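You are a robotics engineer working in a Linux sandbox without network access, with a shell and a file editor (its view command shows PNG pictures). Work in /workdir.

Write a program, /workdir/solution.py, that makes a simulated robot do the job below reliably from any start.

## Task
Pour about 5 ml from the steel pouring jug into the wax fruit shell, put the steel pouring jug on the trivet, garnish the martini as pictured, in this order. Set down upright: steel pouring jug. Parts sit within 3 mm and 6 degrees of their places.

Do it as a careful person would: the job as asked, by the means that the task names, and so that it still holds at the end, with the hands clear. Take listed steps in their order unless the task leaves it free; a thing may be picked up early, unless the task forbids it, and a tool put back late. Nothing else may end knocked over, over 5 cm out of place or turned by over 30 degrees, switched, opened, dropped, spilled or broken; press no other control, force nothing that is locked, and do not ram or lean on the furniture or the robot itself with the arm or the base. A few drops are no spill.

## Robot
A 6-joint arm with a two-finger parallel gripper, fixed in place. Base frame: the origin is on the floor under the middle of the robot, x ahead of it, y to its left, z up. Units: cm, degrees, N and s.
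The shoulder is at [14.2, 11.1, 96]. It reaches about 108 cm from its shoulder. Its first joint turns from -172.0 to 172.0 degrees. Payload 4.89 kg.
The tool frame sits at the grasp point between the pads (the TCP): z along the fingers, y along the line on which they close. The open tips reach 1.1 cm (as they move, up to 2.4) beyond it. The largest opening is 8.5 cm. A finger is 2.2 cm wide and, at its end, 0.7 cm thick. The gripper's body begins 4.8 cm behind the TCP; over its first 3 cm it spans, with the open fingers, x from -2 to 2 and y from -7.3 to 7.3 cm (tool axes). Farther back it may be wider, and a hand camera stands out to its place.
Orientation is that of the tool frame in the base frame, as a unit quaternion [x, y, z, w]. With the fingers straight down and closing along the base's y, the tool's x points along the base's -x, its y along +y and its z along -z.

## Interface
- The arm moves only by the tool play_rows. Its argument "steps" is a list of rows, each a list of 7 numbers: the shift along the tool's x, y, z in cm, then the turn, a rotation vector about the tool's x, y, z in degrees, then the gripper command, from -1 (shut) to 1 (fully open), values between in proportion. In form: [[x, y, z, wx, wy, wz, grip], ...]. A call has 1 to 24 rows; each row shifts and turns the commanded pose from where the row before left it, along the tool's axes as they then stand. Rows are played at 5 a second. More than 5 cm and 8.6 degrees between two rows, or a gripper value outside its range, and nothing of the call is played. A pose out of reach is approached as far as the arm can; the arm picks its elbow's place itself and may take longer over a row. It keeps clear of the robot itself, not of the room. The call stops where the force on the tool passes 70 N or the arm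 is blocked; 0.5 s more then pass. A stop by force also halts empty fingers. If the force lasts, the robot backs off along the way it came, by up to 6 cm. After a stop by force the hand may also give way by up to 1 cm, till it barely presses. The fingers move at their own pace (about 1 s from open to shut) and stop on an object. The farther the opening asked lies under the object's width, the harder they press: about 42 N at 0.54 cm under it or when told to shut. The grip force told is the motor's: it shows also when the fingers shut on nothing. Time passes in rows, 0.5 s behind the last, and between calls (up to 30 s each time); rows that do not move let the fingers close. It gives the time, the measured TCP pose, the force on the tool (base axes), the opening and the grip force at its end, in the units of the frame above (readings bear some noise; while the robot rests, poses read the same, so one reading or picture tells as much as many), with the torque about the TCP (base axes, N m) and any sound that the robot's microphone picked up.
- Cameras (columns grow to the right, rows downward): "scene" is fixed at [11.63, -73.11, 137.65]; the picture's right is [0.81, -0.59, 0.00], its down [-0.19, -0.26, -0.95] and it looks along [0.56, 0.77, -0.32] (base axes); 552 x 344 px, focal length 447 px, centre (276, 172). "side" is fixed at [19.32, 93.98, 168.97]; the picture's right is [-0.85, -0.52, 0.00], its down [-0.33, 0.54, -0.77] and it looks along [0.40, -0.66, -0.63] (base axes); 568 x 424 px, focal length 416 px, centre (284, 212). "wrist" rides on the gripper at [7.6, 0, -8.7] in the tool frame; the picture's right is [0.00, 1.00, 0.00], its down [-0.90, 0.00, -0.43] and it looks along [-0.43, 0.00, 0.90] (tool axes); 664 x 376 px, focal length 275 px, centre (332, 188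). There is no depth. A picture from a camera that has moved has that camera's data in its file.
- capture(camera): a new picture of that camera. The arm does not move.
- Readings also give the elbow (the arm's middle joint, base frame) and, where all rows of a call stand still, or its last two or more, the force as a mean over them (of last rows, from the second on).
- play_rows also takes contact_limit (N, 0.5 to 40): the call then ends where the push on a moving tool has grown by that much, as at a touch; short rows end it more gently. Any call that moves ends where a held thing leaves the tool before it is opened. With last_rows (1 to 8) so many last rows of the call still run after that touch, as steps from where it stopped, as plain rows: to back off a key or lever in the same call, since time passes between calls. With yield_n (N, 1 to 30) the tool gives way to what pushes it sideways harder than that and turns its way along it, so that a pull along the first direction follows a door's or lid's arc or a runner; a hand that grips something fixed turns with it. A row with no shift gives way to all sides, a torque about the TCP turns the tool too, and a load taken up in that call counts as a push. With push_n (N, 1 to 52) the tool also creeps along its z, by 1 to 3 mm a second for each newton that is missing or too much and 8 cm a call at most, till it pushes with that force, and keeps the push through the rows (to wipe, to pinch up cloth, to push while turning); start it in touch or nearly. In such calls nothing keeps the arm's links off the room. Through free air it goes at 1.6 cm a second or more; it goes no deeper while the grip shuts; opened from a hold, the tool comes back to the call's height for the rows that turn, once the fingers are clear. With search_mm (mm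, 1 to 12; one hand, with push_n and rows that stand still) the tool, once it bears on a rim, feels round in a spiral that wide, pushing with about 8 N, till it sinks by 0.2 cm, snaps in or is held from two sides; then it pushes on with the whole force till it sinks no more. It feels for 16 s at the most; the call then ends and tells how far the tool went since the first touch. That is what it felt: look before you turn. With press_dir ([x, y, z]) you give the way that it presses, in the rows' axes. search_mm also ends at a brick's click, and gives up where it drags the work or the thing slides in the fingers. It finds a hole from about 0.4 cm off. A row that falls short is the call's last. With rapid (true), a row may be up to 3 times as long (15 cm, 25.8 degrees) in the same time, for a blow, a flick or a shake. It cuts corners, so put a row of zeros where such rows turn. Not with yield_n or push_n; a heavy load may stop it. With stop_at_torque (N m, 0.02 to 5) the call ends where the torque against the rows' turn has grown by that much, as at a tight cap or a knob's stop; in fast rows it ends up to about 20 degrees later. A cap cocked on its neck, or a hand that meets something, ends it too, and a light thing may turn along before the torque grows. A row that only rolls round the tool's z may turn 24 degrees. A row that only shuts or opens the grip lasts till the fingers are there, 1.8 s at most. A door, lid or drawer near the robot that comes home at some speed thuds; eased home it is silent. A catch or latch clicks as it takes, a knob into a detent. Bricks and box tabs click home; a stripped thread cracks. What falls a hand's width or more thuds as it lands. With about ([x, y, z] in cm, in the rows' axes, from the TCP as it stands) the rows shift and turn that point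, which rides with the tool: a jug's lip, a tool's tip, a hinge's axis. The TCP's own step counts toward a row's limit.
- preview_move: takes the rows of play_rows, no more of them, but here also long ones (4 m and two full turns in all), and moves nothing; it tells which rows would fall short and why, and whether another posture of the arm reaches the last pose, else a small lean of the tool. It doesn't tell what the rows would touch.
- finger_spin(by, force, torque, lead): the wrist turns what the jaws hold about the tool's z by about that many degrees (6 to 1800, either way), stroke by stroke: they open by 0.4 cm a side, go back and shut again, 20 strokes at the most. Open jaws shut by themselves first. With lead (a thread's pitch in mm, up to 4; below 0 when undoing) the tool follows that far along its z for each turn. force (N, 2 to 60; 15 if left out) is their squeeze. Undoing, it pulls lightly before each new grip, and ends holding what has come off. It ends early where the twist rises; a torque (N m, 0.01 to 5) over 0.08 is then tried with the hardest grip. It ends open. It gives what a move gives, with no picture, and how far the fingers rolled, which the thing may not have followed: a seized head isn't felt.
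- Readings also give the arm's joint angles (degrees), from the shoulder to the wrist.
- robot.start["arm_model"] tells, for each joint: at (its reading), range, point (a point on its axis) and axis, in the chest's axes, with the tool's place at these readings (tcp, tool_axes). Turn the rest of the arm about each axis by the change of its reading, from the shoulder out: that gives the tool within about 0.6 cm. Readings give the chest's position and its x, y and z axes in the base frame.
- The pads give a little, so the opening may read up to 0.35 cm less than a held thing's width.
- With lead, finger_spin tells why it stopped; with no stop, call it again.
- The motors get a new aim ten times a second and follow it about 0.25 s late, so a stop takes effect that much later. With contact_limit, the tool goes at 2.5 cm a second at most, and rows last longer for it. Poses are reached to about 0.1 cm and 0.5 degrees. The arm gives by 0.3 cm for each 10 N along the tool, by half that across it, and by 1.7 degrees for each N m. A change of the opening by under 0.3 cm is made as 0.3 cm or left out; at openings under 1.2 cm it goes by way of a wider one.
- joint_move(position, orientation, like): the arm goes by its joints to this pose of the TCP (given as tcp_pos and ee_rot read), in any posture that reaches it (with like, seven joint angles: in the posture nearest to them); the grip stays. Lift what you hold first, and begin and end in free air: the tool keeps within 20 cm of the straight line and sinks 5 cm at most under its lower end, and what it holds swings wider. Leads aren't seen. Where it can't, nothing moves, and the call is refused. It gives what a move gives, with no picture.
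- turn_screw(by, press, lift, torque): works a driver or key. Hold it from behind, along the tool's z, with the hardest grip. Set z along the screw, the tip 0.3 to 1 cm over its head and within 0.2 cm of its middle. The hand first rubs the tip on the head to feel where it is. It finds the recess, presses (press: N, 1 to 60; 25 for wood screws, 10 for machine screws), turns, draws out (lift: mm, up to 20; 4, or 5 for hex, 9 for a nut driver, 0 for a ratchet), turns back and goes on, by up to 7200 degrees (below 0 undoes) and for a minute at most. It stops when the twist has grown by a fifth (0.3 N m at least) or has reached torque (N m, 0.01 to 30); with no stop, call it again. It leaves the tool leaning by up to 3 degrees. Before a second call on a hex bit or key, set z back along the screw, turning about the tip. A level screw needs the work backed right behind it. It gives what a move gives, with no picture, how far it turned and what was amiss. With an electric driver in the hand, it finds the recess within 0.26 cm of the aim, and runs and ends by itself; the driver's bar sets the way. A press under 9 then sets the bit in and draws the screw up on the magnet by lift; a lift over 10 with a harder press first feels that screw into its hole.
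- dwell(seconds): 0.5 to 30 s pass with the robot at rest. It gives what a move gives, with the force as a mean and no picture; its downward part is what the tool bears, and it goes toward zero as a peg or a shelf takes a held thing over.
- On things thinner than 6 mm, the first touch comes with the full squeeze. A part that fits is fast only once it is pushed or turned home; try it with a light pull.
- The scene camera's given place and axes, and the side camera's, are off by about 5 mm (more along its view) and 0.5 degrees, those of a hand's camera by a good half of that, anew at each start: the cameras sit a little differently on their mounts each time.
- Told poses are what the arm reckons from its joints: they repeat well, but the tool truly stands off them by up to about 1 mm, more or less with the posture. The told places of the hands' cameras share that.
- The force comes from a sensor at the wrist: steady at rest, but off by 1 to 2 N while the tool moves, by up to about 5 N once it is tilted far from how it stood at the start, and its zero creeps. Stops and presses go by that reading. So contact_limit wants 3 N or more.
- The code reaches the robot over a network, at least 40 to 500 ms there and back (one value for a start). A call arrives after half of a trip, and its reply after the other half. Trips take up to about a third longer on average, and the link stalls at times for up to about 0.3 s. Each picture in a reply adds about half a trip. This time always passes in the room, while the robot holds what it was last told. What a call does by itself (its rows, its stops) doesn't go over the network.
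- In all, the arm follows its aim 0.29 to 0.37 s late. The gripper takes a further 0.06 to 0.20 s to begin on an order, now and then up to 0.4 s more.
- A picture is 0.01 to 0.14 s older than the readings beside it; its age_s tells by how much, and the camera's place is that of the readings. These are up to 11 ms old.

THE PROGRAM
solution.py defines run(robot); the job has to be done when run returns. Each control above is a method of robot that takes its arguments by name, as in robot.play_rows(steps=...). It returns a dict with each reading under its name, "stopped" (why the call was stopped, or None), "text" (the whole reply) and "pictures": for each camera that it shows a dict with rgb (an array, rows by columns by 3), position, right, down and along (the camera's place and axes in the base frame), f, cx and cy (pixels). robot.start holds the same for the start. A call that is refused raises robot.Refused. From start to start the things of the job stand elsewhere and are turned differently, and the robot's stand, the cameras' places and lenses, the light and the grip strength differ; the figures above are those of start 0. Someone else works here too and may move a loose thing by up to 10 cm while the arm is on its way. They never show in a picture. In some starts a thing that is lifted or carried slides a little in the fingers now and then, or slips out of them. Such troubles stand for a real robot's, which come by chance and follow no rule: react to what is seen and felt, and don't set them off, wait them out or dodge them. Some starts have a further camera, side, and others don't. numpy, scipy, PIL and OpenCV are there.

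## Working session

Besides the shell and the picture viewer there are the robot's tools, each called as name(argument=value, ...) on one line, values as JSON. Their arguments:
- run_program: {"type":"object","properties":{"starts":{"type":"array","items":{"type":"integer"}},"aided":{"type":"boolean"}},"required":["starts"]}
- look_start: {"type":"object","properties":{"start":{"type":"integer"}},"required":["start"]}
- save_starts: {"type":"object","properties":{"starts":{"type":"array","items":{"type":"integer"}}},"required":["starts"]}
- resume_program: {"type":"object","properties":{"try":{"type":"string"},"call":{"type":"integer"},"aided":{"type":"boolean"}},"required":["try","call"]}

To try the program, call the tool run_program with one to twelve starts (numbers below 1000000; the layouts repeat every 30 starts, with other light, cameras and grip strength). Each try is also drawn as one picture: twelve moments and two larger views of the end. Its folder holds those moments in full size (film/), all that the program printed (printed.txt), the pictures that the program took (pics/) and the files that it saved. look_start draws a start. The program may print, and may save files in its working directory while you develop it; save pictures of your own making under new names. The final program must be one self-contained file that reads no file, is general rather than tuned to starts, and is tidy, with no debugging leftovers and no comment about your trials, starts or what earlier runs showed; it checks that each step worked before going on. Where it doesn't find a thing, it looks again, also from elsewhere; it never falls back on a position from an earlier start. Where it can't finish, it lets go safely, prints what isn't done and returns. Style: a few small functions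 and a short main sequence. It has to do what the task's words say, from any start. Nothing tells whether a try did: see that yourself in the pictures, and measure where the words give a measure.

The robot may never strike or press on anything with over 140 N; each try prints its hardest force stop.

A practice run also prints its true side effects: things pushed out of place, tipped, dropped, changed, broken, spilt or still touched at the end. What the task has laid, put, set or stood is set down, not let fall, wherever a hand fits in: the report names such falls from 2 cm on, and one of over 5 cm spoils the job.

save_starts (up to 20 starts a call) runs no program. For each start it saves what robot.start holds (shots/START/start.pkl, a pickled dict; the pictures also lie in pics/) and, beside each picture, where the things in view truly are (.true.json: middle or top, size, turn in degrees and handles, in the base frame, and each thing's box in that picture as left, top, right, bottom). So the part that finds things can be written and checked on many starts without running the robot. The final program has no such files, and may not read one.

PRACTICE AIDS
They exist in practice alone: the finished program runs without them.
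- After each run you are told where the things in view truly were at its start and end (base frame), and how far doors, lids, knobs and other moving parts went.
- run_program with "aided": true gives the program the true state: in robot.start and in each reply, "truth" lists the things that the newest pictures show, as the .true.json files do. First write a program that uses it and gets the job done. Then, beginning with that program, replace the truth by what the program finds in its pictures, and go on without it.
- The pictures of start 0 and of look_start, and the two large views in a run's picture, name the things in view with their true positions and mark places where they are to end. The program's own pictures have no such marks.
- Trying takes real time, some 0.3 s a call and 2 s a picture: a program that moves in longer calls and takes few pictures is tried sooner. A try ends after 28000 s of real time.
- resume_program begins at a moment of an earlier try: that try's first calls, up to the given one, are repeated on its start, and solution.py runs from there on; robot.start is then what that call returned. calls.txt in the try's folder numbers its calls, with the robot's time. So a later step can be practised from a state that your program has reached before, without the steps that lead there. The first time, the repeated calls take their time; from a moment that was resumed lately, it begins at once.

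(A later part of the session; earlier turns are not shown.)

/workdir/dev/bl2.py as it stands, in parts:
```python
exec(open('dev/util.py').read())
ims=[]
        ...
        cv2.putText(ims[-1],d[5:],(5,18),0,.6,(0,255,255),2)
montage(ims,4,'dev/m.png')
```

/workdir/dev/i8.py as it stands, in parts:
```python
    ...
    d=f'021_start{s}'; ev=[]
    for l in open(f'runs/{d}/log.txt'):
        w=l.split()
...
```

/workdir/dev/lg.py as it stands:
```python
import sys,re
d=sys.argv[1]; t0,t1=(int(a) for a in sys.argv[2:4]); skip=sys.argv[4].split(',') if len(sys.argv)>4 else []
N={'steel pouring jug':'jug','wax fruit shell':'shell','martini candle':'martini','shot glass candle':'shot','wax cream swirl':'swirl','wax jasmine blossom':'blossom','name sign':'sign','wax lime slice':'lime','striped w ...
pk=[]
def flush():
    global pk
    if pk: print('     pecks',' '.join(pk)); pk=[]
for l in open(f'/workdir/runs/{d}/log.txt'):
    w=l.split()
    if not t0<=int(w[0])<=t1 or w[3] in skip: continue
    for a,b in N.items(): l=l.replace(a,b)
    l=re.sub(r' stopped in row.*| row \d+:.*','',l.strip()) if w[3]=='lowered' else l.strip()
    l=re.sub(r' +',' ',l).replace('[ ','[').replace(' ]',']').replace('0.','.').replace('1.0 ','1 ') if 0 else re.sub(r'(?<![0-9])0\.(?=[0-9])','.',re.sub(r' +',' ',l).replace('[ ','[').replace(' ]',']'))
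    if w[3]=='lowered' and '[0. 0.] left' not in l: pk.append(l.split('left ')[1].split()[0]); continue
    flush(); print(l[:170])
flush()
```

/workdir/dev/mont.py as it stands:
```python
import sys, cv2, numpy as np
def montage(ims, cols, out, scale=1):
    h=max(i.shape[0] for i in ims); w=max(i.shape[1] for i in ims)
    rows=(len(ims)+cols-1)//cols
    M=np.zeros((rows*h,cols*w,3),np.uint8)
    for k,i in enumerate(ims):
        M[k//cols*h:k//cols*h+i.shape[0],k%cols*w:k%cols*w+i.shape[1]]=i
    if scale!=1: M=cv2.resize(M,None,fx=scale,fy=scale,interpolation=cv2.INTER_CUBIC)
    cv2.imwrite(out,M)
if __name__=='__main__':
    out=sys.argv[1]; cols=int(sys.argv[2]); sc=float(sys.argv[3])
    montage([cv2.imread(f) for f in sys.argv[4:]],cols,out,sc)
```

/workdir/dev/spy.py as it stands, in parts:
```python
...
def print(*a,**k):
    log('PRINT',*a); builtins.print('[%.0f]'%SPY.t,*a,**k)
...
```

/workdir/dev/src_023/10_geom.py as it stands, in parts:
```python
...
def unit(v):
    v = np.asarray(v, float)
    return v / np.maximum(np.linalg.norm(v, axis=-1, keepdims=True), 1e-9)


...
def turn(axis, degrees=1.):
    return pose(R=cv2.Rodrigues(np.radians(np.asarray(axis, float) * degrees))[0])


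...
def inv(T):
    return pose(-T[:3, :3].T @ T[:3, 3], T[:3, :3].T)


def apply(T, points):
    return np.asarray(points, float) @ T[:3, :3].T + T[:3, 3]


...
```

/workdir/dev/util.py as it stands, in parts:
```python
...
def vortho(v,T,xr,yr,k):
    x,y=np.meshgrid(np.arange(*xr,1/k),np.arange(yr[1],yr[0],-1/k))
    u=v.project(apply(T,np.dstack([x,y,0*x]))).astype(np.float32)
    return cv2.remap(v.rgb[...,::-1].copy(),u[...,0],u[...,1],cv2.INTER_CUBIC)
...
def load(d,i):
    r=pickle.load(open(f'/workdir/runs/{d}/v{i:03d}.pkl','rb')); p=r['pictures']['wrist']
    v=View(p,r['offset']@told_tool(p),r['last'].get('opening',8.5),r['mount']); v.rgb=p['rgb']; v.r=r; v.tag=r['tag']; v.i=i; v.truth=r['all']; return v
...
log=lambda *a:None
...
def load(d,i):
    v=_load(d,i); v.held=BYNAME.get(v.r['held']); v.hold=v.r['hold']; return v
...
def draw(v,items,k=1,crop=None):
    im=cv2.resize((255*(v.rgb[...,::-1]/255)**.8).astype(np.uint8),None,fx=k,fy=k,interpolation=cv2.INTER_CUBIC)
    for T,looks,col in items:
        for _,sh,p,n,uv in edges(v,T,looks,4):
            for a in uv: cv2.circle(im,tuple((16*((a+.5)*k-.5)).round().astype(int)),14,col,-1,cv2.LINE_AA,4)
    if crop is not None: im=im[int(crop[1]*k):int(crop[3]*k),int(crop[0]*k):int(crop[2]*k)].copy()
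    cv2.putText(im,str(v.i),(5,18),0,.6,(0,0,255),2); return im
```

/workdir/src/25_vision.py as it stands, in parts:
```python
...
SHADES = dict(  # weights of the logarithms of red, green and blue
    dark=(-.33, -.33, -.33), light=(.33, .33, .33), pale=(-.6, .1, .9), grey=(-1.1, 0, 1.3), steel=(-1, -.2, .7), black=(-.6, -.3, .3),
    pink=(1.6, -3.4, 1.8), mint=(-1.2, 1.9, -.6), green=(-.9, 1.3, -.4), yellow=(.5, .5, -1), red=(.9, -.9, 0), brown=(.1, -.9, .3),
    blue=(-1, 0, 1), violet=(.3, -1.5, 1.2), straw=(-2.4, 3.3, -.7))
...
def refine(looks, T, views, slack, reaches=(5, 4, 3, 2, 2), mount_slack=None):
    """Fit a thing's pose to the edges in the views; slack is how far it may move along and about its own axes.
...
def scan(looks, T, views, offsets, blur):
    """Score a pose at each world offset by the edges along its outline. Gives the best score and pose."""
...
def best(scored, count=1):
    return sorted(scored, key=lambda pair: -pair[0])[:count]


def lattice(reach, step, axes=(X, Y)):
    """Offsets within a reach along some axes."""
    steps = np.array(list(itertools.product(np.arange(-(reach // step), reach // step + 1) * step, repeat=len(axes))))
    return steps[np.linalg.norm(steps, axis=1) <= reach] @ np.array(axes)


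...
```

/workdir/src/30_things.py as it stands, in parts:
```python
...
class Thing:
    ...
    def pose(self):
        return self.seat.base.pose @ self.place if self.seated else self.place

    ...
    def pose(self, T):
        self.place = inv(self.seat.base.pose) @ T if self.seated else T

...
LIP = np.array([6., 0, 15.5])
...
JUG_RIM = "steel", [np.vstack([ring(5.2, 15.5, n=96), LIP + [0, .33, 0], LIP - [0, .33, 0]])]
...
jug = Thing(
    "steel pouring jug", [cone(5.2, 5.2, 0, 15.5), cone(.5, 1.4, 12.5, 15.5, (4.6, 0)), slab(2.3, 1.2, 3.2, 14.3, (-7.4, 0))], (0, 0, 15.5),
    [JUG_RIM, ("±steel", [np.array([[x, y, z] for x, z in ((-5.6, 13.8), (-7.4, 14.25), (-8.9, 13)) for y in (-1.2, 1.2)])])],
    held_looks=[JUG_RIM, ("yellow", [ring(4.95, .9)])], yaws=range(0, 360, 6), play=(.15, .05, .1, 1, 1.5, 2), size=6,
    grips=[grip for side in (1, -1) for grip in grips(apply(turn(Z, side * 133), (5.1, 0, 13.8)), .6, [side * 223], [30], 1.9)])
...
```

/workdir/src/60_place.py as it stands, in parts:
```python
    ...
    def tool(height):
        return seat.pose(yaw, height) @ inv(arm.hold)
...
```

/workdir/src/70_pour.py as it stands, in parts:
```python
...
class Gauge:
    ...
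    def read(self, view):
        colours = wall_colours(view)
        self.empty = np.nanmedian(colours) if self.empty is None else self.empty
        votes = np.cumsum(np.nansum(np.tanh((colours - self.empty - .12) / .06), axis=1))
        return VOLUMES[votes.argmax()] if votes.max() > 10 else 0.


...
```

run_program(starts=[4,1024,1054,1084,1114,1144], aided=true)

```text
start 4: the program ran to its end; ended at 681 s after 410 calls; force stops 0; side effects: none; picture: runs/024_start4/film.png
truly, at the start (base frame, cm): steel pouring jug middle [43.7, -19.9, 97.8], turned 19.0 degrees; wax fruit shell middle [47.8, -2.0, 91.1], turned -84.0 degrees; trivet top [66.5, -34.5, 91.8], turned -90.0 degrees; serving board middle [44.9, 17.3, 90.9], turned 22.0 degrees; martini candle middle [53.2, 72.4, 94.2], turned -3.0 degrees; shot glass candle middle [41.1, 30.2, 92.0], turned -4.0 degrees; wax cream swirl middle [47.7, 38.1, 92.4], turned -3.0 degrees; name sign middle [37.3, 42.6, 92.4], turned -92.0 degrees; wax jasmine blossom middle [40.2, 61.6, 91.5], turned -126.0 degrees; wax lime slice middle [39.4, 58.0, 92.4], turned -92.0 degrees; striped wax straw middle [54.3, 40.0, 94.2], turned -92.0 degrees
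truly, at the end (base frame, cm): steel pouring jug middle [65.5, -36.4, 99.6], turned 60.0 degrees; wax fruit shell middle [47.9, -2.1, 91.1], turned 155.0 degrees; trivet top [66.5, -34.5, 91.8], turned -90.0 degrees; serving board middle [44.9, 17.3, 90.9], turned 22.0 degrees; martini candle middle [53.2, 72.4, 94.2], turned -3.0 degrees; shot glass candle middle [41.1, 30.2, 92.0], turned -4.0 degrees; wax cream swirl middle [47.7, 38.1, 92.4], turned -3.0 degrees; name sign middle [37.3, 42.6, 92.4], turned -92.0 degrees; wax jasmine blossom middle [40.2, 61.6, 91.5], turned -126.0 degrees; wax lime slice middle [39.4, 58.0, 92.4], turned -92.0 degrees; striped wax straw middle [54.3, 40.0, 94.2], turned -92.0 degrees; waxy teaspoon middle [67.1, -2.5, 90.7], turned -1.0 degrees; trivet middle [66.5, -34.5, 90.9], turned -90.0 degrees; martini leaflet middle [71.8, 33.0, 103.3], turned -85.0 degrees
truly, parts that move: hot plate dial turns from 0 (shut) to 240 (open) degrees: 0 at the start, 0 to 0 on the way, 0 at the end; kitchen scale tare button slides from 0 (shut) to 2 (open) mm: -0 at the start, -0 to -0 on the way, -0 at the end; garland stem turns from 0 (shut) to 70 (open) degrees: -0.1 at the start, -0.1 to -0.1 on the way, -0.1 at the end; garland stem turns from 0 (shut) to 70 (open) degrees: 0 at the start, 0 to 0 on the way, 0 at the end; garland stem turns from 0 (shut) to 70 (open) degrees: 0.6 at the start, 0.6 to 0.6 on the way, 0.6 at the end; garland stem turns from 0 (shut) to 70 (open) degrees: 0 at the start, 0 to 0 on the way, 0 at the end; garland stem turns from 0 (shut) to 70 (open) degrees: -0.1 at the start, -0.1 to -0.1 on the way, -0.1 at the end; thermometer needle turns from -45 (shut) to 225 (open) degrees: 0 at the start, 0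 to 0 on the way, 0 at the end

start 1024: the program ran to its end; ended at 821 s after 427 calls; force stops 0; side effects: none; picture: runs/024_start1024/film.png
truly, at the start (base frame, cm): steel pouring jug middle [43.7, -19.9, 97.8], turned 19.0 degrees; wax fruit shell middle [47.8, -2.0, 91.1], turned -84.0 degrees; trivet top [66.5, -34.5, 91.8], turned -90.0 degrees; serving board middle [44.9, 17.3, 90.9], turned 22.0 degrees; martini candle middle [53.2, 72.4, 94.2], turned -3.0 degrees; shot glass candle middle [41.1, 30.2, 92.0], turned -4.0 degrees; wax cream swirl middle [47.7, 38.1, 92.4], turned -3.0 degrees; name sign middle [37.3, 42.6, 92.4], turned -92.0 degrees; wax jasmine blossom middle [40.2, 61.6, 91.5], turned -126.0 degrees; wax lime slice middle [39.4, 58.0, 92.4], turned -92.0 degrees; striped wax straw middle [54.3, 40.0, 94.2], turned -92.0 degrees; garnish board middle [46.0, 48.8, 90.7], turned -92.0 degrees
truly, at the end (base frame, cm): steel pouring jug middle [65.4, -36.3, 99.6], turned 59.0 degrees; wax fruit shell middle [48.0, -2.1, 91.1], turned 15.0 degrees; trivet top [66.5, -34.5, 91.8], turned -90.0 degrees; serving board middle [45.2, 9.2, 90.9], turned 12.0 degrees; martini candle middle [53.2, 72.4, 94.2], turned -3.0 degrees; shot glass candle middle [41.1, 30.2, 92.0], turned -4.0 degrees; wax cream swirl middle [47.7, 38.1, 92.4], turned -3.0 degrees; name sign middle [37.3, 42.6, 92.4], turned -92.0 degrees; wax jasmine blossom middle [40.2, 61.6, 91.5], turned -126.0 degrees; wax lime slice middle [39.4, 58.0, 92.4], turned -92.0 degrees; striped wax straw middle [54.3, 40.0, 94.2], turned -92.0 degrees; waxy teaspoon middle [67.1, -2.5, 90.7], turned -1.0 degrees; trivet middle [66.5, -34.5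, 90.9], turned -90.0 degrees; martini leaflet middle [71.8, 33.0, 103.3], turned -85.0 degrees
truly, parts that move: hot plate dial turns from 0 (shut) to 240 (open) degrees: 0 at the start, 0 to 0 on the way, 0 at the end; kitchen scale tare button slides from 0 (shut) to 2 (open) mm: -0 at the start, -0 to -0 on the way, -0 at the end; garland stem turns from 0 (shut) to 70 (open) degrees: -0.1 at the start, -0.1 to -0.1 on the way, -0.1 at the end; garland stem turns from 0 (shut) to 70 (open) degrees: 0 at the start, 0 to 0 on the way, 0 at the end; garland stem turns from 0 (shut) to 70 (open) degrees: 0.6 at the start, 0.6 to 0.6 on the way, 0.6 at the end; garland stem turns from 0 (shut) to 70 (open) degrees: 0 at the start, 0 to 0 on the way, 0 at the end; garland stem turns from 0 (shut) to 70 (open) degrees: -0.1 at the start, -0.1 to 0 on the way, 0 at the end

start 1054: the program ran to its end; ended at 709 s after 412 calls; force stops 0; side effects: none; picture: runs/024_start1054/film.png
truly, at the start (base frame, cm): steel pouring jug middle [43.7, -19.9, 97.8], turned 19.0 degrees; wax fruit shell middle [47.8, -2.0, 91.1], turned -84.0 degrees; trivet top [66.5, -34.5, 91.8], turned -90.0 degrees; serving board middle [44.9, 17.3, 90.9], turned 22.0 degrees; martini candle middle [53.2, 72.4, 94.2], turned -3.0 degrees; shot glass candle middle [41.1, 30.2, 92.0], turned -4.0 degrees; wax cream swirl middle [47.7, 38.1, 92.4], turned -3.0 degrees; name sign middle [37.3, 42.6, 92.4], turned -92.0 degrees; wax jasmine blossom middle [40.2, 61.6, 91.5], turned -126.0 degrees; wax lime slice middle [39.4, 58.0, 92.4], turned -92.0 degrees; striped wax straw middle [54.3, 40.0, 94.2], turned -92.0 degrees; martini leaflet middle [71.8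, 33.0, 103.3], turned -85.0 degrees
truly, at the end (base frame, cm): steel pouring jug middle [65.3, -36.3, 99.6], turned 60.0 degrees; wax fruit shell middle [48.0, -1.9, 91.1], turned 166.0 degrees; serving board middle [44.9, 17.3, 90.9], turned 22.0 degrees; martini candle middle [53.2, 72.4, 94.2], turned -3.0 degrees; shot glass candle middle [41.1, 30.2, 92.0], turned -4.0 degrees; wax cream swirl middle [47.7, 38.1, 92.4], turned -3.0 degrees; name sign middle [37.3, 42.6, 92.4], turned -92.0 degrees; wax jasmine blossom middle [40.2, 61.6, 91.5], turned -126.0 degrees; wax lime slice middle [39.4, 58.0, 92.4], turned -92.0 degrees; striped wax straw middle [54.3, 40.0, 94.2], turned -92.0 degrees; waxy teaspoon middle [67.1, -2.5, 90.7], turned -1.0 degrees; trivet middle [66.5, -34.5, 90.9], turned -90.0 degrees; martini leaflet middle [71.8, 33.0, 103.3], turned -85.0 degrees
truly, parts that move: hot plate dial turns from 0 (shut) to 240 (open) degrees: 0 at the start, 0 to 0 on the way, 0 at the end; kitchen scale tare button slides from 0 (shut) to 2 (open) mm: -0 at the start, -0 to -0 on the way, -0 at the end; garland stem turns from 0 (shut) to 70 (open) degrees: -0.1 at the start, -0.1 to -0.1 on the way, -0.1 at the end; garland stem turns from 0 (shut) to 70 (open) degrees: 0 at the start, 0 to 0 on the way, 0 at the end; garland stem turns from 0 (shut) to 70 (open) degrees: 0.6 at the start, 0.6 to 0.6 on the way, 0.6 at the end; garland stem turns from 0 (shut) to 70 (open) degrees: 0 at the start, 0 to 0 on the way, 0 at the end; garland stem turns from 0 (shut) to 70 (open) degrees: -0.1 at the start, -0.1 to -0.1 on the way, -0.1 at the end; thermometer needle turns from -45 (shut) to 225 (open) degrees: 0 at the start, 0 to 0 on the way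, 0 at the end

start 1084: the program ran to its end; ended at 783 s after 432 calls; force stops 0; side effects: none; picture: runs/024_start1084/film.png
truly, at the start (base frame, cm): steel pouring jug middle [43.7, -19.9, 97.8], turned 19.0 degrees; wax fruit shell middle [47.8, -2.0, 91.1], turned -84.0 degrees; trivet top [66.5, -34.5, 91.8], turned -90.0 degrees; serving board middle [44.9, 17.3, 90.9], turned 22.0 degrees; martini candle middle [53.2, 72.4, 94.2], turned -3.0 degrees; shot glass candle middle [41.1, 30.2, 92.0], turned -4.0 degrees; wax cream swirl middle [47.7, 38.1, 92.4], turned -3.0 degrees; name sign middle [37.3, 42.6, 92.4], turned -92.0 degrees; wax jasmine blossom middle [40.2, 61.6, 91.5], turned -126.0 degrees; wax lime slice middle [39.4, 58.0, 92.4], turned -92.0 degrees; striped wax straw middle [54.3, 40.0, 94.2], turned -92.0 degrees; garnish board middle [46.1, 48.8, 90.7], turned -92.0 degrees
truly, at the end (base frame, cm): steel pouring jug middle [65.4, -36.4, 99.6], turned 60.0 degrees; wax fruit shell middle [47.8, -2.1, 91.1], turned 166.0 degrees; trivet top [66.5, -34.5, 91.8], turned -90.0 degrees; serving board middle [44.9, 17.3, 90.9], turned 22.0 degrees; martini candle middle [53.2, 72.4, 94.2], turned -3.0 degrees; shot glass candle middle [41.1, 30.2, 92.0], turned -4.0 degrees; wax cream swirl middle [47.7, 38.1, 92.4], turned -3.0 degrees; name sign middle [37.3, 42.6, 92.4], turned -92.0 degrees; wax jasmine blossom middle [40.2, 61.6, 91.5], turned -126.0 degrees; wax lime slice middle [39.4, 58.0, 92.4], turned -92.0 degrees; striped wax straw middle [54.3, 40.0, 94.2], turned -92.0 degrees; waxy teaspoon middle [67.1, -2.5, 90.7], turned -1.0 degrees; trivet middle [66.5, -34.5, 90.9], turned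 -90.0 degrees; martini leaflet middle [71.8, 33.0, 103.3], turned -85.0 degrees
truly, parts that move: hot plate dial turns from 0 (shut) to 240 (open) degrees: 0 at the start, 0 to 0 on the way, 0 at the end; kitchen scale tare button slides from 0 (shut) to 2 (open) mm: -0 at the start, -0 to -0 on the way, -0 at the end; garland stem turns from 0 (shut) to 70 (open) degrees: -0.1 at the start, -0.1 to -0.1 on the way, -0.1 at the end; garland stem turns from 0 (shut) to 70 (open) degrees: -0.1 at the start, -0.1 to -0.1 on the way, -0.1 at the end; garland stem turns from 0 (shut) to 70 (open) degrees: 0 at the start, 0 to 0 on the way, 0 at the end; garland stem turns from 0 (shut) to 70 (open) degrees: 0.6 at the start, 0.6 to 0.6 on the way, 0.6 at the end; garland stem turns from 0 (shut) to 70 (open) degrees: 0 at the start, 0 to 0 on the way, 0 at the end; thermometer needle turns from -45 (shut) to 225 (open) degrees: 0 at the start, 0 to 0 on the way, 0 at the end

start 1114: the program ran to its end; ended at 809 s after 461 calls; force stops 0; side effects: none; picture: runs/024_start1114/film.png
truly, at the start (base frame, cm): steel pouring jug middle [43.7, -19.9, 97.8], turned 19.0 degrees; wax fruit shell middle [47.8, -2.0, 91.1], turned -84.0 degrees; trivet top [66.5, -34.5, 91.8], turned -90.0 degrees; serving board middle [44.9, 17.3, 90.9], turned 22.0 degrees; martini candle middle [53.2, 72.4, 94.2], turned -3.0 degrees; shot glass candle middle [41.1, 30.2, 92.0], turned -4.0 degrees; wax cream swirl middle [47.7, 38.1, 92.4], turned -3.0 degrees; name sign middle [37.3, 42.6, 92.4], turned -92.0 degrees; wax jasmine blossom middle [40.2, 61.6, 91.5], turned -126.0 degrees; wax lime slice middle [39.4, 58.0, 92.4], turned -92.0 degrees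; striped wax straw middle [54.3, 40.0, 94.2], turned -92.0 degrees; martini leaflet middle [71.8, 33.0, 103.3], turned -85.0 degrees; waxy teaspoon middle [67.1, -2.5, 90.7], turned -1.0 degrees
truly, at the end (base frame, cm): steel pouring jug middle [64.8, -35.8, 99.6], turned 42.0 degrees; wax fruit shell middle [47.8, -1.8, 91.1], turned 165.0 degrees; serving board middle [44.9, 17.3, 90.9], turned 22.0 degrees; martini candle middle [53.2, 72.4, 94.2], turned -3.0 degrees; shot glass candle middle [41.1, 30.2, 92.0], turned -4.0 degrees; wax cream swirl middle [47.7, 38.1, 92.4], turned -3.0 degrees; name sign middle [37.3, 42.6, 92.4], turned -92.0 degrees; wax jasmine blossom middle [40.2, 61.6, 91.5], turned -126.0 degrees; wax lime slice middle [39.4, 58.0, 92.4], turned -92.0 degrees; waxy teaspoon middle [67.1, -2.5, 90.7], turned -1.0 degrees; trivet middle [66.5, -34.5, 90.9], turned -90.0 degrees; martini leaflet middle [71.8, 33.0, 103.3], turned -85.0 degrees
truly, parts that move: kitchen scale tare button slides from 0 (shut) to 2 (open) mm: -0 at the start, -0 to -0 on the way, -0 at the end; garland stem turns from 0 (shut) to 70 (open) degrees: -0.1 at the start, -0.1 to -0.1 on the way, -0.1 at the end; garland stem turns from 0 (shut) to 70 (open) degrees: 0 at the start, 0 to 0 on the way, 0 at the end; hot plate dial turns from 0 (shut) to 240 (open) degrees: 0 at the start, 0 to 0 on the way, 0 at the end; garland stem turns from 0 (shut) to 70 (open) degrees: 0.6 at the start, 0.6 to 0.6 on the way, 0.6 at the end; garland stem turns from 0 (shut) to 70 (open) degrees: 0 at the start, 0 to 0 on the way, 0 at the end; garland stem turns from 0 (shut) to 70 (open) degrees: -0.1 at the start, -0.1 to 0 on the way, 0 at the end; thermometer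 needle turns from -45 (shut) to 225 (open) degrees: 0 at the start, 0 to 0 on the way, 0 at the end
[514] the steel pouring jug has slid in the fingers
[609] the steel pouring jug has slid in the fingers
[694] the steel pouring jug has slid in the fingers

start 1144: the program ran to its end; ended at 904 s after 457 calls; force stops 0; side effects: none; picture: runs/024_start1144/film.png
truly, at the start (base frame, cm): steel pouring jug middle [43.7, -19.9, 97.8], turned 19.0 degrees; wax fruit shell middle [47.8, -2.0, 91.1], turned -84.0 degrees; trivet top [66.5, -34.5, 91.8], turned -90.0 degrees; serving board middle [44.9, 17.3, 90.9], turned 22.0 degrees; martini candle middle [53.2, 72.4, 94.2], turned -3.0 degrees; shot glass candle middle [41.1, 30.2, 92.0], turned -4.0 degrees; wax cream swirl middle [47.7, 38.1, 92.4], turned -3.0 degrees; name sign middle [37.3, 42.6, 92.4], turned -92.0 degrees; wax jasmine blossom middle [40.2, 61.6, 91.5], turned -126.0 degrees; wax lime slice middle [39.4, 58.0, 92.4], turned -92.0 degrees; striped wax straw middle [54.3, 40.0, 94.2], turned -92.0 degrees
truly, at the end (base frame, cm): steel pouring jug middle [64.8, -36.0, 99.6], turned 47.0 degrees; wax fruit shell middle [47.5, -2.0, 91.1], turned 60.0 degrees; trivet top [66.5, -34.5, 91.8], turned -90.0 degrees; serving board middle [44.9, 17.3, 90.9], turned 22.0 degrees; martini candle middle [53.2, 72.4, 94.2], turned -3.0 degrees; shot glass candle middle [41.1, 30.2, 92.0], turned -4.0 degrees; wax cream swirl middle [45.0, 44.5, 92.4], turned -9.0 degrees; name sign middle [37.3, 42.6, 92.4], turned -92.0 degrees; wax jasmine blossom middle [40.2, 61.6, 91.5], turned -126.0 degrees; wax lime slice middle [39.4, 58.0, 92.4], turned -92.0 degrees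; striped wax straw middle [54.3, 40.0, 94.2], turned -92.0 degrees; waxy teaspoon middle [67.1, -2.5, 90.7], turned -1.0 degrees; trivet middle [66.5, -34.5, 90.9], turned -90.0 degrees; martini leaflet middle [71.8, 33.0, 103.3], turned -85.0 degrees
truly, parts that move: kitchen scale tare button slides from 0 (shut) to 2 (open) mm: -0 at the start, -0 to -0 on the way, -0 at the end; garland stem turns from 0 (shut) to 70 (open) degrees: -0.1 at the start, -0.1 to -0.1 on the way, -0.1 at the end; garland stem turns from 0 (shut) to 70 (open) degrees: 0 at the start, 0 to 0 on the way, 0 at the end; hot plate dial turns from 0 (shut) to 240 (open) degrees: 0 at the start, 0 to 0 on the way, 0 at the end; garland stem turns from 0 (shut) to 70 (open) degrees: 0.6 at the start, 0.6 to 0.6 on the way, 0.6 at the end; garland stem turns from 0 (shut) to 70 (open) degrees: 0 at the start, 0 to 0 on the way, 0 at the end; garland stem turns from 0 (shut) to 70 (open) degrees: -0.1 at the start, -0.1 to 0 on the way, 0 at the end; thermometer needle turns from -45 (shut) to 225 (open) degrees: 0 at the start, 0 to 0 on the way, 0 at the end
[580] the steel pouring jug has slipped in the fingers
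```

```bash
cd /workdir; cat > /tmp/a.py <<'E'
exec(open('dev/util.py').read())
ims=[]
for s in (4,1024,1054,1084,1114,1144):
    d=f'024_start{s}'; last='0'; out=str(s)+': '; n=0
    for l in open(f'runs/{d}/log.txt'):
        w=l.split()
        if w[3]=='nod': last=w[5]; out+=' %s:%s'%(w[4],w[5]) if w[5]!='0.00' else ''
        if w[3]=='WEIGHED':
            v=load(d,int(w[1][1:])); c=v.truth['kitchen scale']['centre']
            im=vortho(v,pose([c[0]-6,c[1],91.8])@turn(Z,-90),(-9,9),(-6,6),22); cv2.putText(im,f'{s} {last}',(5,22),0,.8,(0,0,255),2); ims.append(im); out+=' W\n   '; n+=1
    ims+=[ims[-1]*0]*(3-n); print(out)
montage(ims,3,'dev/m.png')
E
python /tmp/a.py
```

```text
4:  W
    82.90:0.09 83.10:0.63 83.16:1.52 83.21:2.76 83.27:2.96 83.38:3.35 83.43:4.63 W
    78.50:4.09 78.70:4.09 78.90:4.09 79.10:4.09 79.30:4.09 79.50:4.09 79.70:4.09 79.90:4.09 80.10:4.09 80.30:4.09 80.50:4.09 80.70:4.09 80.90:4.09 81.10:4.09 81.30:3.98 81.50:3.98 81.70:3.98 81.90:3.87 82.10:3.87 82.30:3.87 82.50:3.87 82.70:4.30 82.76:4.41 82.87:4.63 W
   
1024:  W
    82.90:1.60 82.96:3.15 W
    78.50:3.66 78.70:3.66 78.90:3.66 79.10:3.77 79.30:3.66 79.50:3.77 79.70:3.77 79.90:3.66 80.10:3.66 80.30:3.77 80.50:3.77 80.70:3.56 80.90:3.66 81.10:3.66 81.30:3.56 81.50:3.66 81.70:3.56 81.90:3.56 82.10:3.66 82.30:3.56 82.50:3.56 82.70:3.56 82.90:3.46 83.10:3.66 83.30:3.35 83.50:3.56 83.70:3.46 83.90:3.56 84.10:3.66 84.30:3.46 84.50:3.46 84.70:3.56 84.90:3.56 85.10:3.35 85.30:3.35 85.50:4.09 85.56:4.86 W
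   
1054:  W
    82.90:0.02 83.10:0.19 83.30:0.86 83.36:1.29 83.41:2.03 W
    78.50:2.57 78.70:2.48 78.90:2.48 79.10:2.57 79.30:2.48 79.50:2.57 79.70:2.57 79.90:2.39 80.10:2.39 80.30:2.48 80.50:2.48 80.70:2.48 80.90:2.48 81.10:2.48 81.30:2.39 81.50:2.48 81.70:2.48 81.90:2.39 82.10:2.48 82.30:2.48 82.50:2.57 82.70:2.57 82.90:3.05 82.96:3.35 83.01:3.56 83.12:3.56 83.32:4.97 W
   
1084:  W
    84.10:0.11 84.30:1.00 84.36:2.39 84.41:3.25 W
    78.50:3.35 78.70:3.35 78.90:3.25 79.10:3.25 79.30:3.25 79.50:3.25 79.70:3.35 79.90:3.25 80.10:3.35 80.30:3.25 80.50:3.25 80.70:3.35 80.90:3.25 81.10:3.25 81.30:3.25 81.50:3.25 81.70:3.25 81.90:3.25 82.10:3.15 82.30:3.25 82.50:3.25 82.70:3.15 82.90:3.15 83.10:3.15 83.30:3.25 83.50:3.15 83.70:3.15 83.90:3.15 84.10:3.15 84.30:3.25 84.50:3.35 84.70:3.46 84.90:3.98 84.96:4.19 85.07:5.08 W
   
1114:  W
    81.30:0.09 81.50:0.16 81.70:0.93 81.76:1.44 81.81:2.12 81.87:3.35 W
    78.50:2.86 78.70:2.86 78.90:2.86 78.50:2.86 78.70:2.86 78.90:2.96 79.10:2.86 79.30:2.86 78.50:2.96 78.70:2.86 W
   
1144:  W
    82.10:0.09 82.30:0.47 82.36:1.29 82.41:2.21 82.47:3.35 W
    78.50:3.15 78.70:3.15 78.90:3.15 79.10:3.15 79.30:3.15 79.50:3.05 79.70:3.15 79.90:3.05 80.10:3.15 80.30:3.05 80.50:3.15 80.70:3.05 80.90:3.05 81.10:3.15 81.30:3.15 81.50:3.05 81.70:3.05 81.90:3.05 82.10:3.05 82.30:3.05 82.50:3.15 82.70:3.25 82.90:3.46 83.10:4.19 83.16:4.41 83.27:4.52 83.47:6.13 W
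   
```

View /workdir/dev/m.png

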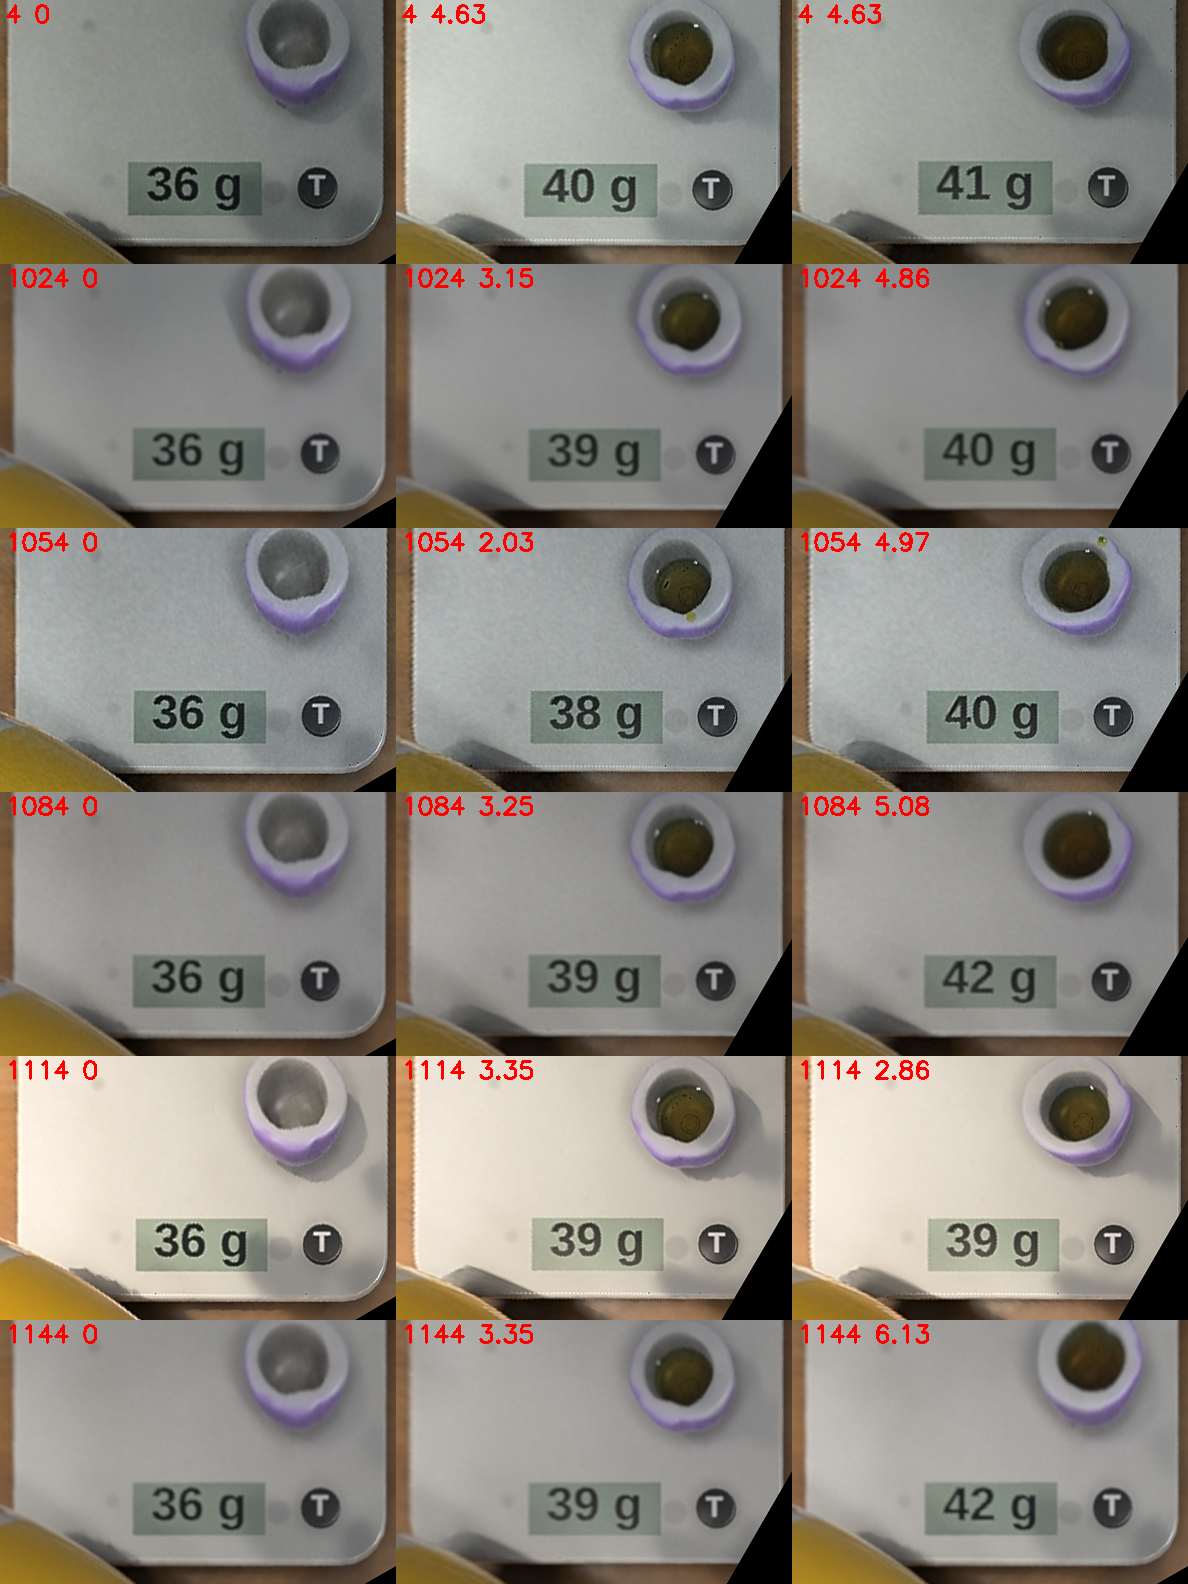

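```bash
cd /workdir; python dev/lg.py 024_start1114 440 700 nod,steered,inspect,refit | head -50; python dev/lg.py 024_start1144 540 640 nod,steered,inspect,refit | head -20; for s in 4 1024 1054 1084 1114 1144; do grep " lip " runs/024_start$s/log.txt | awk '{printf "%s ", $5}' | sed 's/0\././g'; echo; done; cat > /tmp/a.py <<'E'
exec(open('dev/util.py').read())
ims=[]
for s in (1114,1144):
    d=f'024_start{s}'
    for i in [int(l.split()[1][1:]) for l in open(f'runs/{d}/log.txt') if 'PRINT the steel' in l]:
        v=load(d,i); ims.append(draw(v,[(v.tool@v.hold,jug.held_looks,(0,0,255))]))
montage(ims,2,'dev/m.png')
E
python /tmp/a.py
```

```text
442 v93 c244 STEP pour
475 v104 c269 gripped jug [-.02 .03 .01 .04 -.08 -.33] .64 38.70 [1.7 1.7 1.3]
476 v104 c270 lifted .64 38.70 [.7 1.2 -3.3]
477 v105 c271 hold jug .72 [.01 -.26 -.03 .08 .54 -.28]
484 v106 c274 hold jug .69 [-.05 -.05 -.06 -.06 .27 .33]
491 v107 c277 lip .73 [-.17 -.06 -.05] -.08
493 v108 c279 lip .50 [-.08 -.08 -0.] -.11
496 v109 c281 lip .57 [-.01 -.02 0.] -.18
500 v110 c283 lip .49 [.04 .05 -0.] .25
503 v111 c285 lip .47 [-.03 -.03 -0.] -.11
506 v112 c287 lip .26 [.63 .39 .13] .07
514 v112 c289 PRINT the jug has slid in the fingers
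514 v113 c290 hold jug .58 [-.13 .11 -.06 .13 .38 -.47] .66 [-.27 0. -.16 -.77 1.59 .53]
564 v124 c321 gripped jug [.04 .01 .01 -.09 -.16 -.07] .64 38.90 [1.3 1.2 .3]
566 v124 c322 lifted .64 38.70 [.9 1.1 -3.9]
566 v125 c323 hold jug .76 [.02 -.26 -.04 .54 .36 -1.08]
573 v126 c326 hold jug .74 [-.06 -.05 -.05 -.08 .23 .24]
580 v127 c329 lip .75 [-.15 -.07 -.04] -.06
582 v128 c331 lip .56 [-.08 -.08 -0.] -.21
585 v129 c333 lip .56 [-0. -0. -0.] -.18
589 v130 c335 lip .50 [-0. -0. 0.] -.20
592 v131 c337 lip .47 [.01 .02 -.01] -.11
595 v132 c339 lip .52 [-.01 -.02 0.] -.19
598 v133 c341 lip .52 [.01 .01 -0.] -.16
602 v134 c343 lip .27 [.62 .39 .13] .06
609 v134 c345 PRINT the jug has slid in the fingers
609 v135 c346 hold jug .58 [-.1 .1 -.07 .04 -0. -.37] .65 [-.21 .04 -.15 -.58 .97 .46]
659 v146 c377 gripped jug [.02 -0. .06 .08 -.06 -.29] .64 38.80 [1.6 1.4 .8]
660 v146 c378 lifted .64 38.70 [1. 1.2 -3.9]
661 v147 c379 hold jug .67 [.04 -.23 .04 .25 .49 -.43] .72 [.06 -.26 .04 0. .54 -.18]
668 v148 c382 hold jug .68 [-.05 -.06 -.07 .01 .3 .19]
675 v149 c385 lip .73 [-.17 -.07 -.05] -.09
677 v150 c387 lip .56 [-.08 -.08 -0.] -.17
680 v151 c389 lip .50 [.04 .05 -0.] .26
684 v152 c391 lip .49 [-.04 -.05 -0.] -.13
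687 v153 c393 lip .27 [.63 .39 .13] .07
694 v153 c395 PRINT the jug has slid in the fingers
694 v154 c396 hold jug .60 [-.14 .13 -.08 .14 .33 -.36] .66 [-.28 -.01 -.18 -.83 1.53 .61]
578 v111 c283 gripped jug [-.09 .01 0. .02 -.09 .01] .67 43.80 [-1.1 .9 .4]
579 v111 c284 lifted .56 42.30 [-2. .1 -2.9]
580 v112 c285 hold jug .17 [-.1 -.07 .02 -.25 .32 .66] .23 [-.49 -0. .75 .83 -16.09 -3.18]
580 v112 c285 PRINT the jug has slipped in the fingers
580 v113 c286 hold jug .12 [-.09 -.06 0. -.12 .74 .76] .31 [-.44 -.13 .95 1.12 1.09 -.4]
633 v125 c317 gripped jug [.09 -.01 .07 -.28 -.19 .04] .64 44.30 [-.5 1.7 .4]
635 v125 c318 lifted .64 44.10 [-.5 1.1 -3.6]
635 v126 c319 hold jug .75 [.04 .23 -.08 -1.07 -.19 1.22]
640 v127 c321 hold jug .70 [-.09 .02 -0. -.31 .85 .67]
.64 .58 .64 .62 .59 .65 .58 .55 .58 .55 .57 .58 .56 .57 .54 .54 .57 .54 .55 .56 .55 .71 .58 .54 .58 .57 .55 .56 .57 .58 .58 .59 .57 .57 .58 .59 .60 .57 .60 .59 .56 .57 .57 .55 .57 .58 .58 .57 
.60 .58 .56 .57 .55 .57 .57 .56 .54 .53 .54 .54 .51 .48 .55 .56 .65 .49 .45 .48 .43 .39 .30 .38 .44 .40 .41 .33 .35 .31 .37 .33 .37 .34 .33 .31 .36 .33 .33 .35 .31 .34 .31 .36 .29 .28 .35 .31 .34 .34 .35 .33 .34 .36 .37 .36 
.67 .62 .62 .60 .66 .61 .60 .58 .56 .59 .56 .57 .57 .57 .56 .58 .55 .57 .57 .70 .63 .61 .64 .57 .62 .60 .63 .66 .64 .61 .61 .62 .60 .62 .61 .57 .57 .55 .57 .58 .56 .55 .57 .55 .56 .56 .55 .58 .54 
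.67 .57 .56 .58 .55 .58 .51 .54 .53 .53 .53 .54 .52 .51 .51 .58 .56 .57 .56 .54 .56 .70 .53 .50 .45 .49 .48 .45 .48 .52 .49 .48 .51 .50 .48 .50 .49 .50 .48 .49 .49 .48 .49 .48 .50 .47 .47 .46 .48 .50 .49 .47 .46 .46 .48 .45 .46 .44 .47 
.60 .51 .54 .52 .56 .48 .49 .48 .48 .46 .50 .50 .48 .47 .52 .53 .73 .50 .57 .49 .47 .26 .75 .56 .56 .50 .47 .52 .52 .27 .73 .56 .50 .49 .27 
.58 .59 .59 .58 .57 .59 .57 .58 .58 .56 .55 .56 .57 .57 .55 .54 .54 .70 .61 .62 .63 .64 .64 .64 .64 .61 .63 .64 .61 .60 .60 .60 .60 .60 .60 .61 .59 .59 .58 .57 .56 .57 .56 .56 .57 .57 .57 
```

View /workdir/dev/m.png

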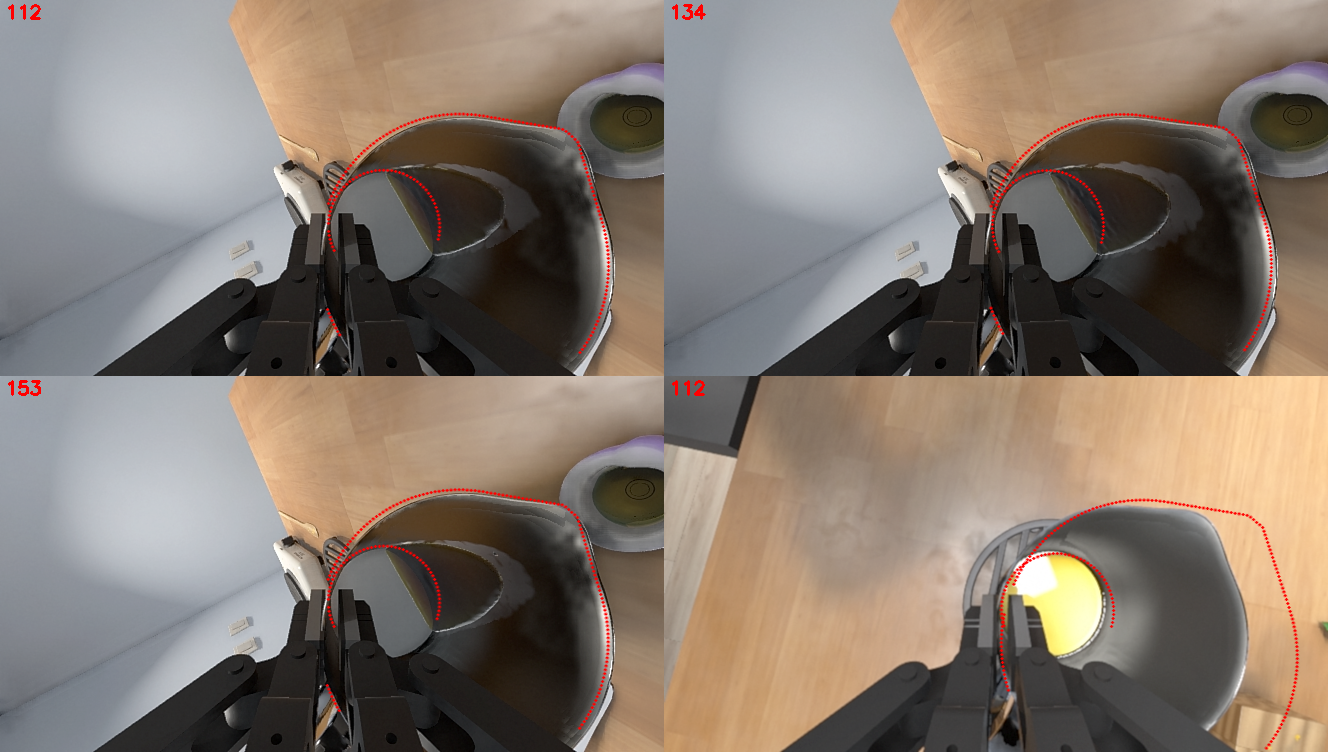

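```bash
cd /workdir; cat > /tmp/a.py <<'E'
exec(open('dev/util.py').read())
rng=np.random.default_rng(0)
R=JUG_RIM[1]; sl=[.15,.15,.15,1,1,1]
def mk(L):
  def f(T,v):
    g=scan(L,T,[v],lattice(1.1,.08,v.camera[:3,:2].T),2)[1]
    a,b=(refine(L,P,[v],sl,(4,3,2,2)) for P in (T,g)); return best([(a[0]+.04,a[1]),b])[0]
  return f
SHADES['bl2']=(-1.5,0,1.5); SHADES['bl3']=(-1.6,-.1,1.5)
M={k:mk([(k,R)]) for k in ('blue','bl2','bl3')}
tot={k:[] for k in M}
for d in sorted(glob.glob('runs/02[34]_start*')):
  d=d[5:]; ids=[int(l.split()[1][1:]) for l in open(f'runs/{d}/log.txt') if l.split()[3]=='lip']
  for ids in np.split(ids,np.flatnonzero(np.diff(ids)>1)+1):
    if d[:3]=='023' and d[-2:] not in ('46','48','59','53'): continue
    V=[load(d,i) for i in list(ids[:-1][::2])+[ids[-1]]]; out=d[2:].replace('start','')
    for k,f in M.items():
        H=V[0].hold; P=[];S=[];E=[];F=[0]
        for n,v in enumerate(V):
            T=v.tool@H; s0,seen=f(T,v); ray=unit(apply(T,LIP)-v.camera[:3,3]); e=apply(seen,LIP)-apply(T,LIP); H=inv(v.tool)@pose(e-ray*(e@ray))@T
            P.append(apply(H,LIP)); S.append(s0)
            if n%3==1:
                s1,S1=f(pose(unit(np.cross(ray,rng.normal(size=3)))*.55)@v.tool@H,v); E.append(np.linalg.norm(np.cross(apply(S1,LIP)-apply(v.tool@H,LIP),ray)))
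                T1=pose(unit(np.cross(ray,rng.normal(size=3)))*1.7)@v.tool@H; s1,S1=f(T1,v)
                if np.linalg.norm(np.cross(apply(S1,LIP)-apply(T1,LIP),ray))<1: F.append(s1)
        P=np.array(P)[1:]
        row=(min(S),np.linalg.norm(P-np.median(P,0),axis=1).max(),np.max(E),max(F)); tot[k].append(row)
        out+=' | %.2f %.2f %.2f %.2f'%row
    print(out,flush=True)
for k in M: print(k,np.mean(tot[k],0))
E
OMP_NUM_THREADS=1 python /tmp/a.py
```

```text
3_46 | 0.65 0.03 0.02 0.14 | 0.65 0.04 0.03 0.20 | 0.66 0.06 0.01 0.23
3_46 | 0.54 0.10 0.18 0.15 | 0.54 0.09 0.16 0.14 | 0.49 0.32 0.16 0.19
3_48 | 0.47 0.15 0.08 0.18 | 0.49 0.16 0.13 0.22 | 0.32 0.17 0.39 0.19
3_53 | 0.51 0.04 0.02 0.13 | 0.54 0.04 0.10 0.30 | 0.54 0.06 0.48 0.17
3_59 | 0.55 0.09 0.03 0.00 | 0.57 0.10 0.03 0.23 | 0.56 0.08 0.02 0.08
3_59 | 0.58 0.07 0.08 0.13 | 0.58 0.07 0.02 0.19 | 0.66 0.07 0.09 0.19
4_1024 | 0.58 0.02 0.03 0.14 | 0.61 0.04 0.07 0.23 | 0.60 0.03 0.02 0.12
4_1024 | 0.32 0.27 0.28 0.17 | 0.33 0.37 0.32 0.12 | 0.31 0.26 0.24 0.18
4_1054 | 0.57 0.07 0.06 0.19 | 0.60 0.06 0.01 0.21 | 0.62 0.07 0.06 0.15
4_1054 | 0.56 0.12 0.02 0.22 | 0.57 0.12 0.06 0.26 | 0.66 0.06 0.07 0.25
4_1084 | 0.59 0.05 0.03 0.18 | 0.63 0.05 0.04 0.19 | 0.63 0.06 0.32 0.08
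4_1084 | 0.47 0.07 0.37 0.16 | 0.48 0.07 0.05 0.25 | 0.53 0.08 0.25 0.25
4_1114 | 0.58 0.02 0.02 0.23 | 0.60 0.03 0.08 0.31 | 0.65 0.05 0.07 0.21
4_1114 | 0.53 0.02 0.02 0.09 | 0.60 0.02 0.01 0.00 | 0.63 0.01 0.00 0.28
4_1114 | 0.56 0.01 0.04 0.28 | 0.59 0.01 0.03 0.08 | 0.66 0.03 0.01 0.20
4_1114 | 0.51 0.00 0.01 0.18 | 0.61 0.00 0.06 0.10 | 0.66 0.00 0.01 0.16
4_1144 | 0.58 0.02 0.02 0.00 | 0.60 0.03 0.03 0.17 | 0.63 0.03 0.02 0.20
4_1144 | 0.61 0.02 0.03 0.15 | 0.63 0.02 0.08 0.19 | 0.63 0.02 0.40 0.20
4_4 | 0.57 0.07 0.07 0.17 | 0.59 0.23 0.24 0.20 | 0.57 0.14 0.20 0.29
4_4 | 0.58 0.04 0.03 0.16 | 0.59 0.04 0.03 0.18 | 0.67 0.07 0.02 0.21
blue [0.545 0.065 0.073 0.153]
bl2 [0.57  0.08  0.079 0.189]
bl3 [0.584 0.083 0.143 0.191]
```

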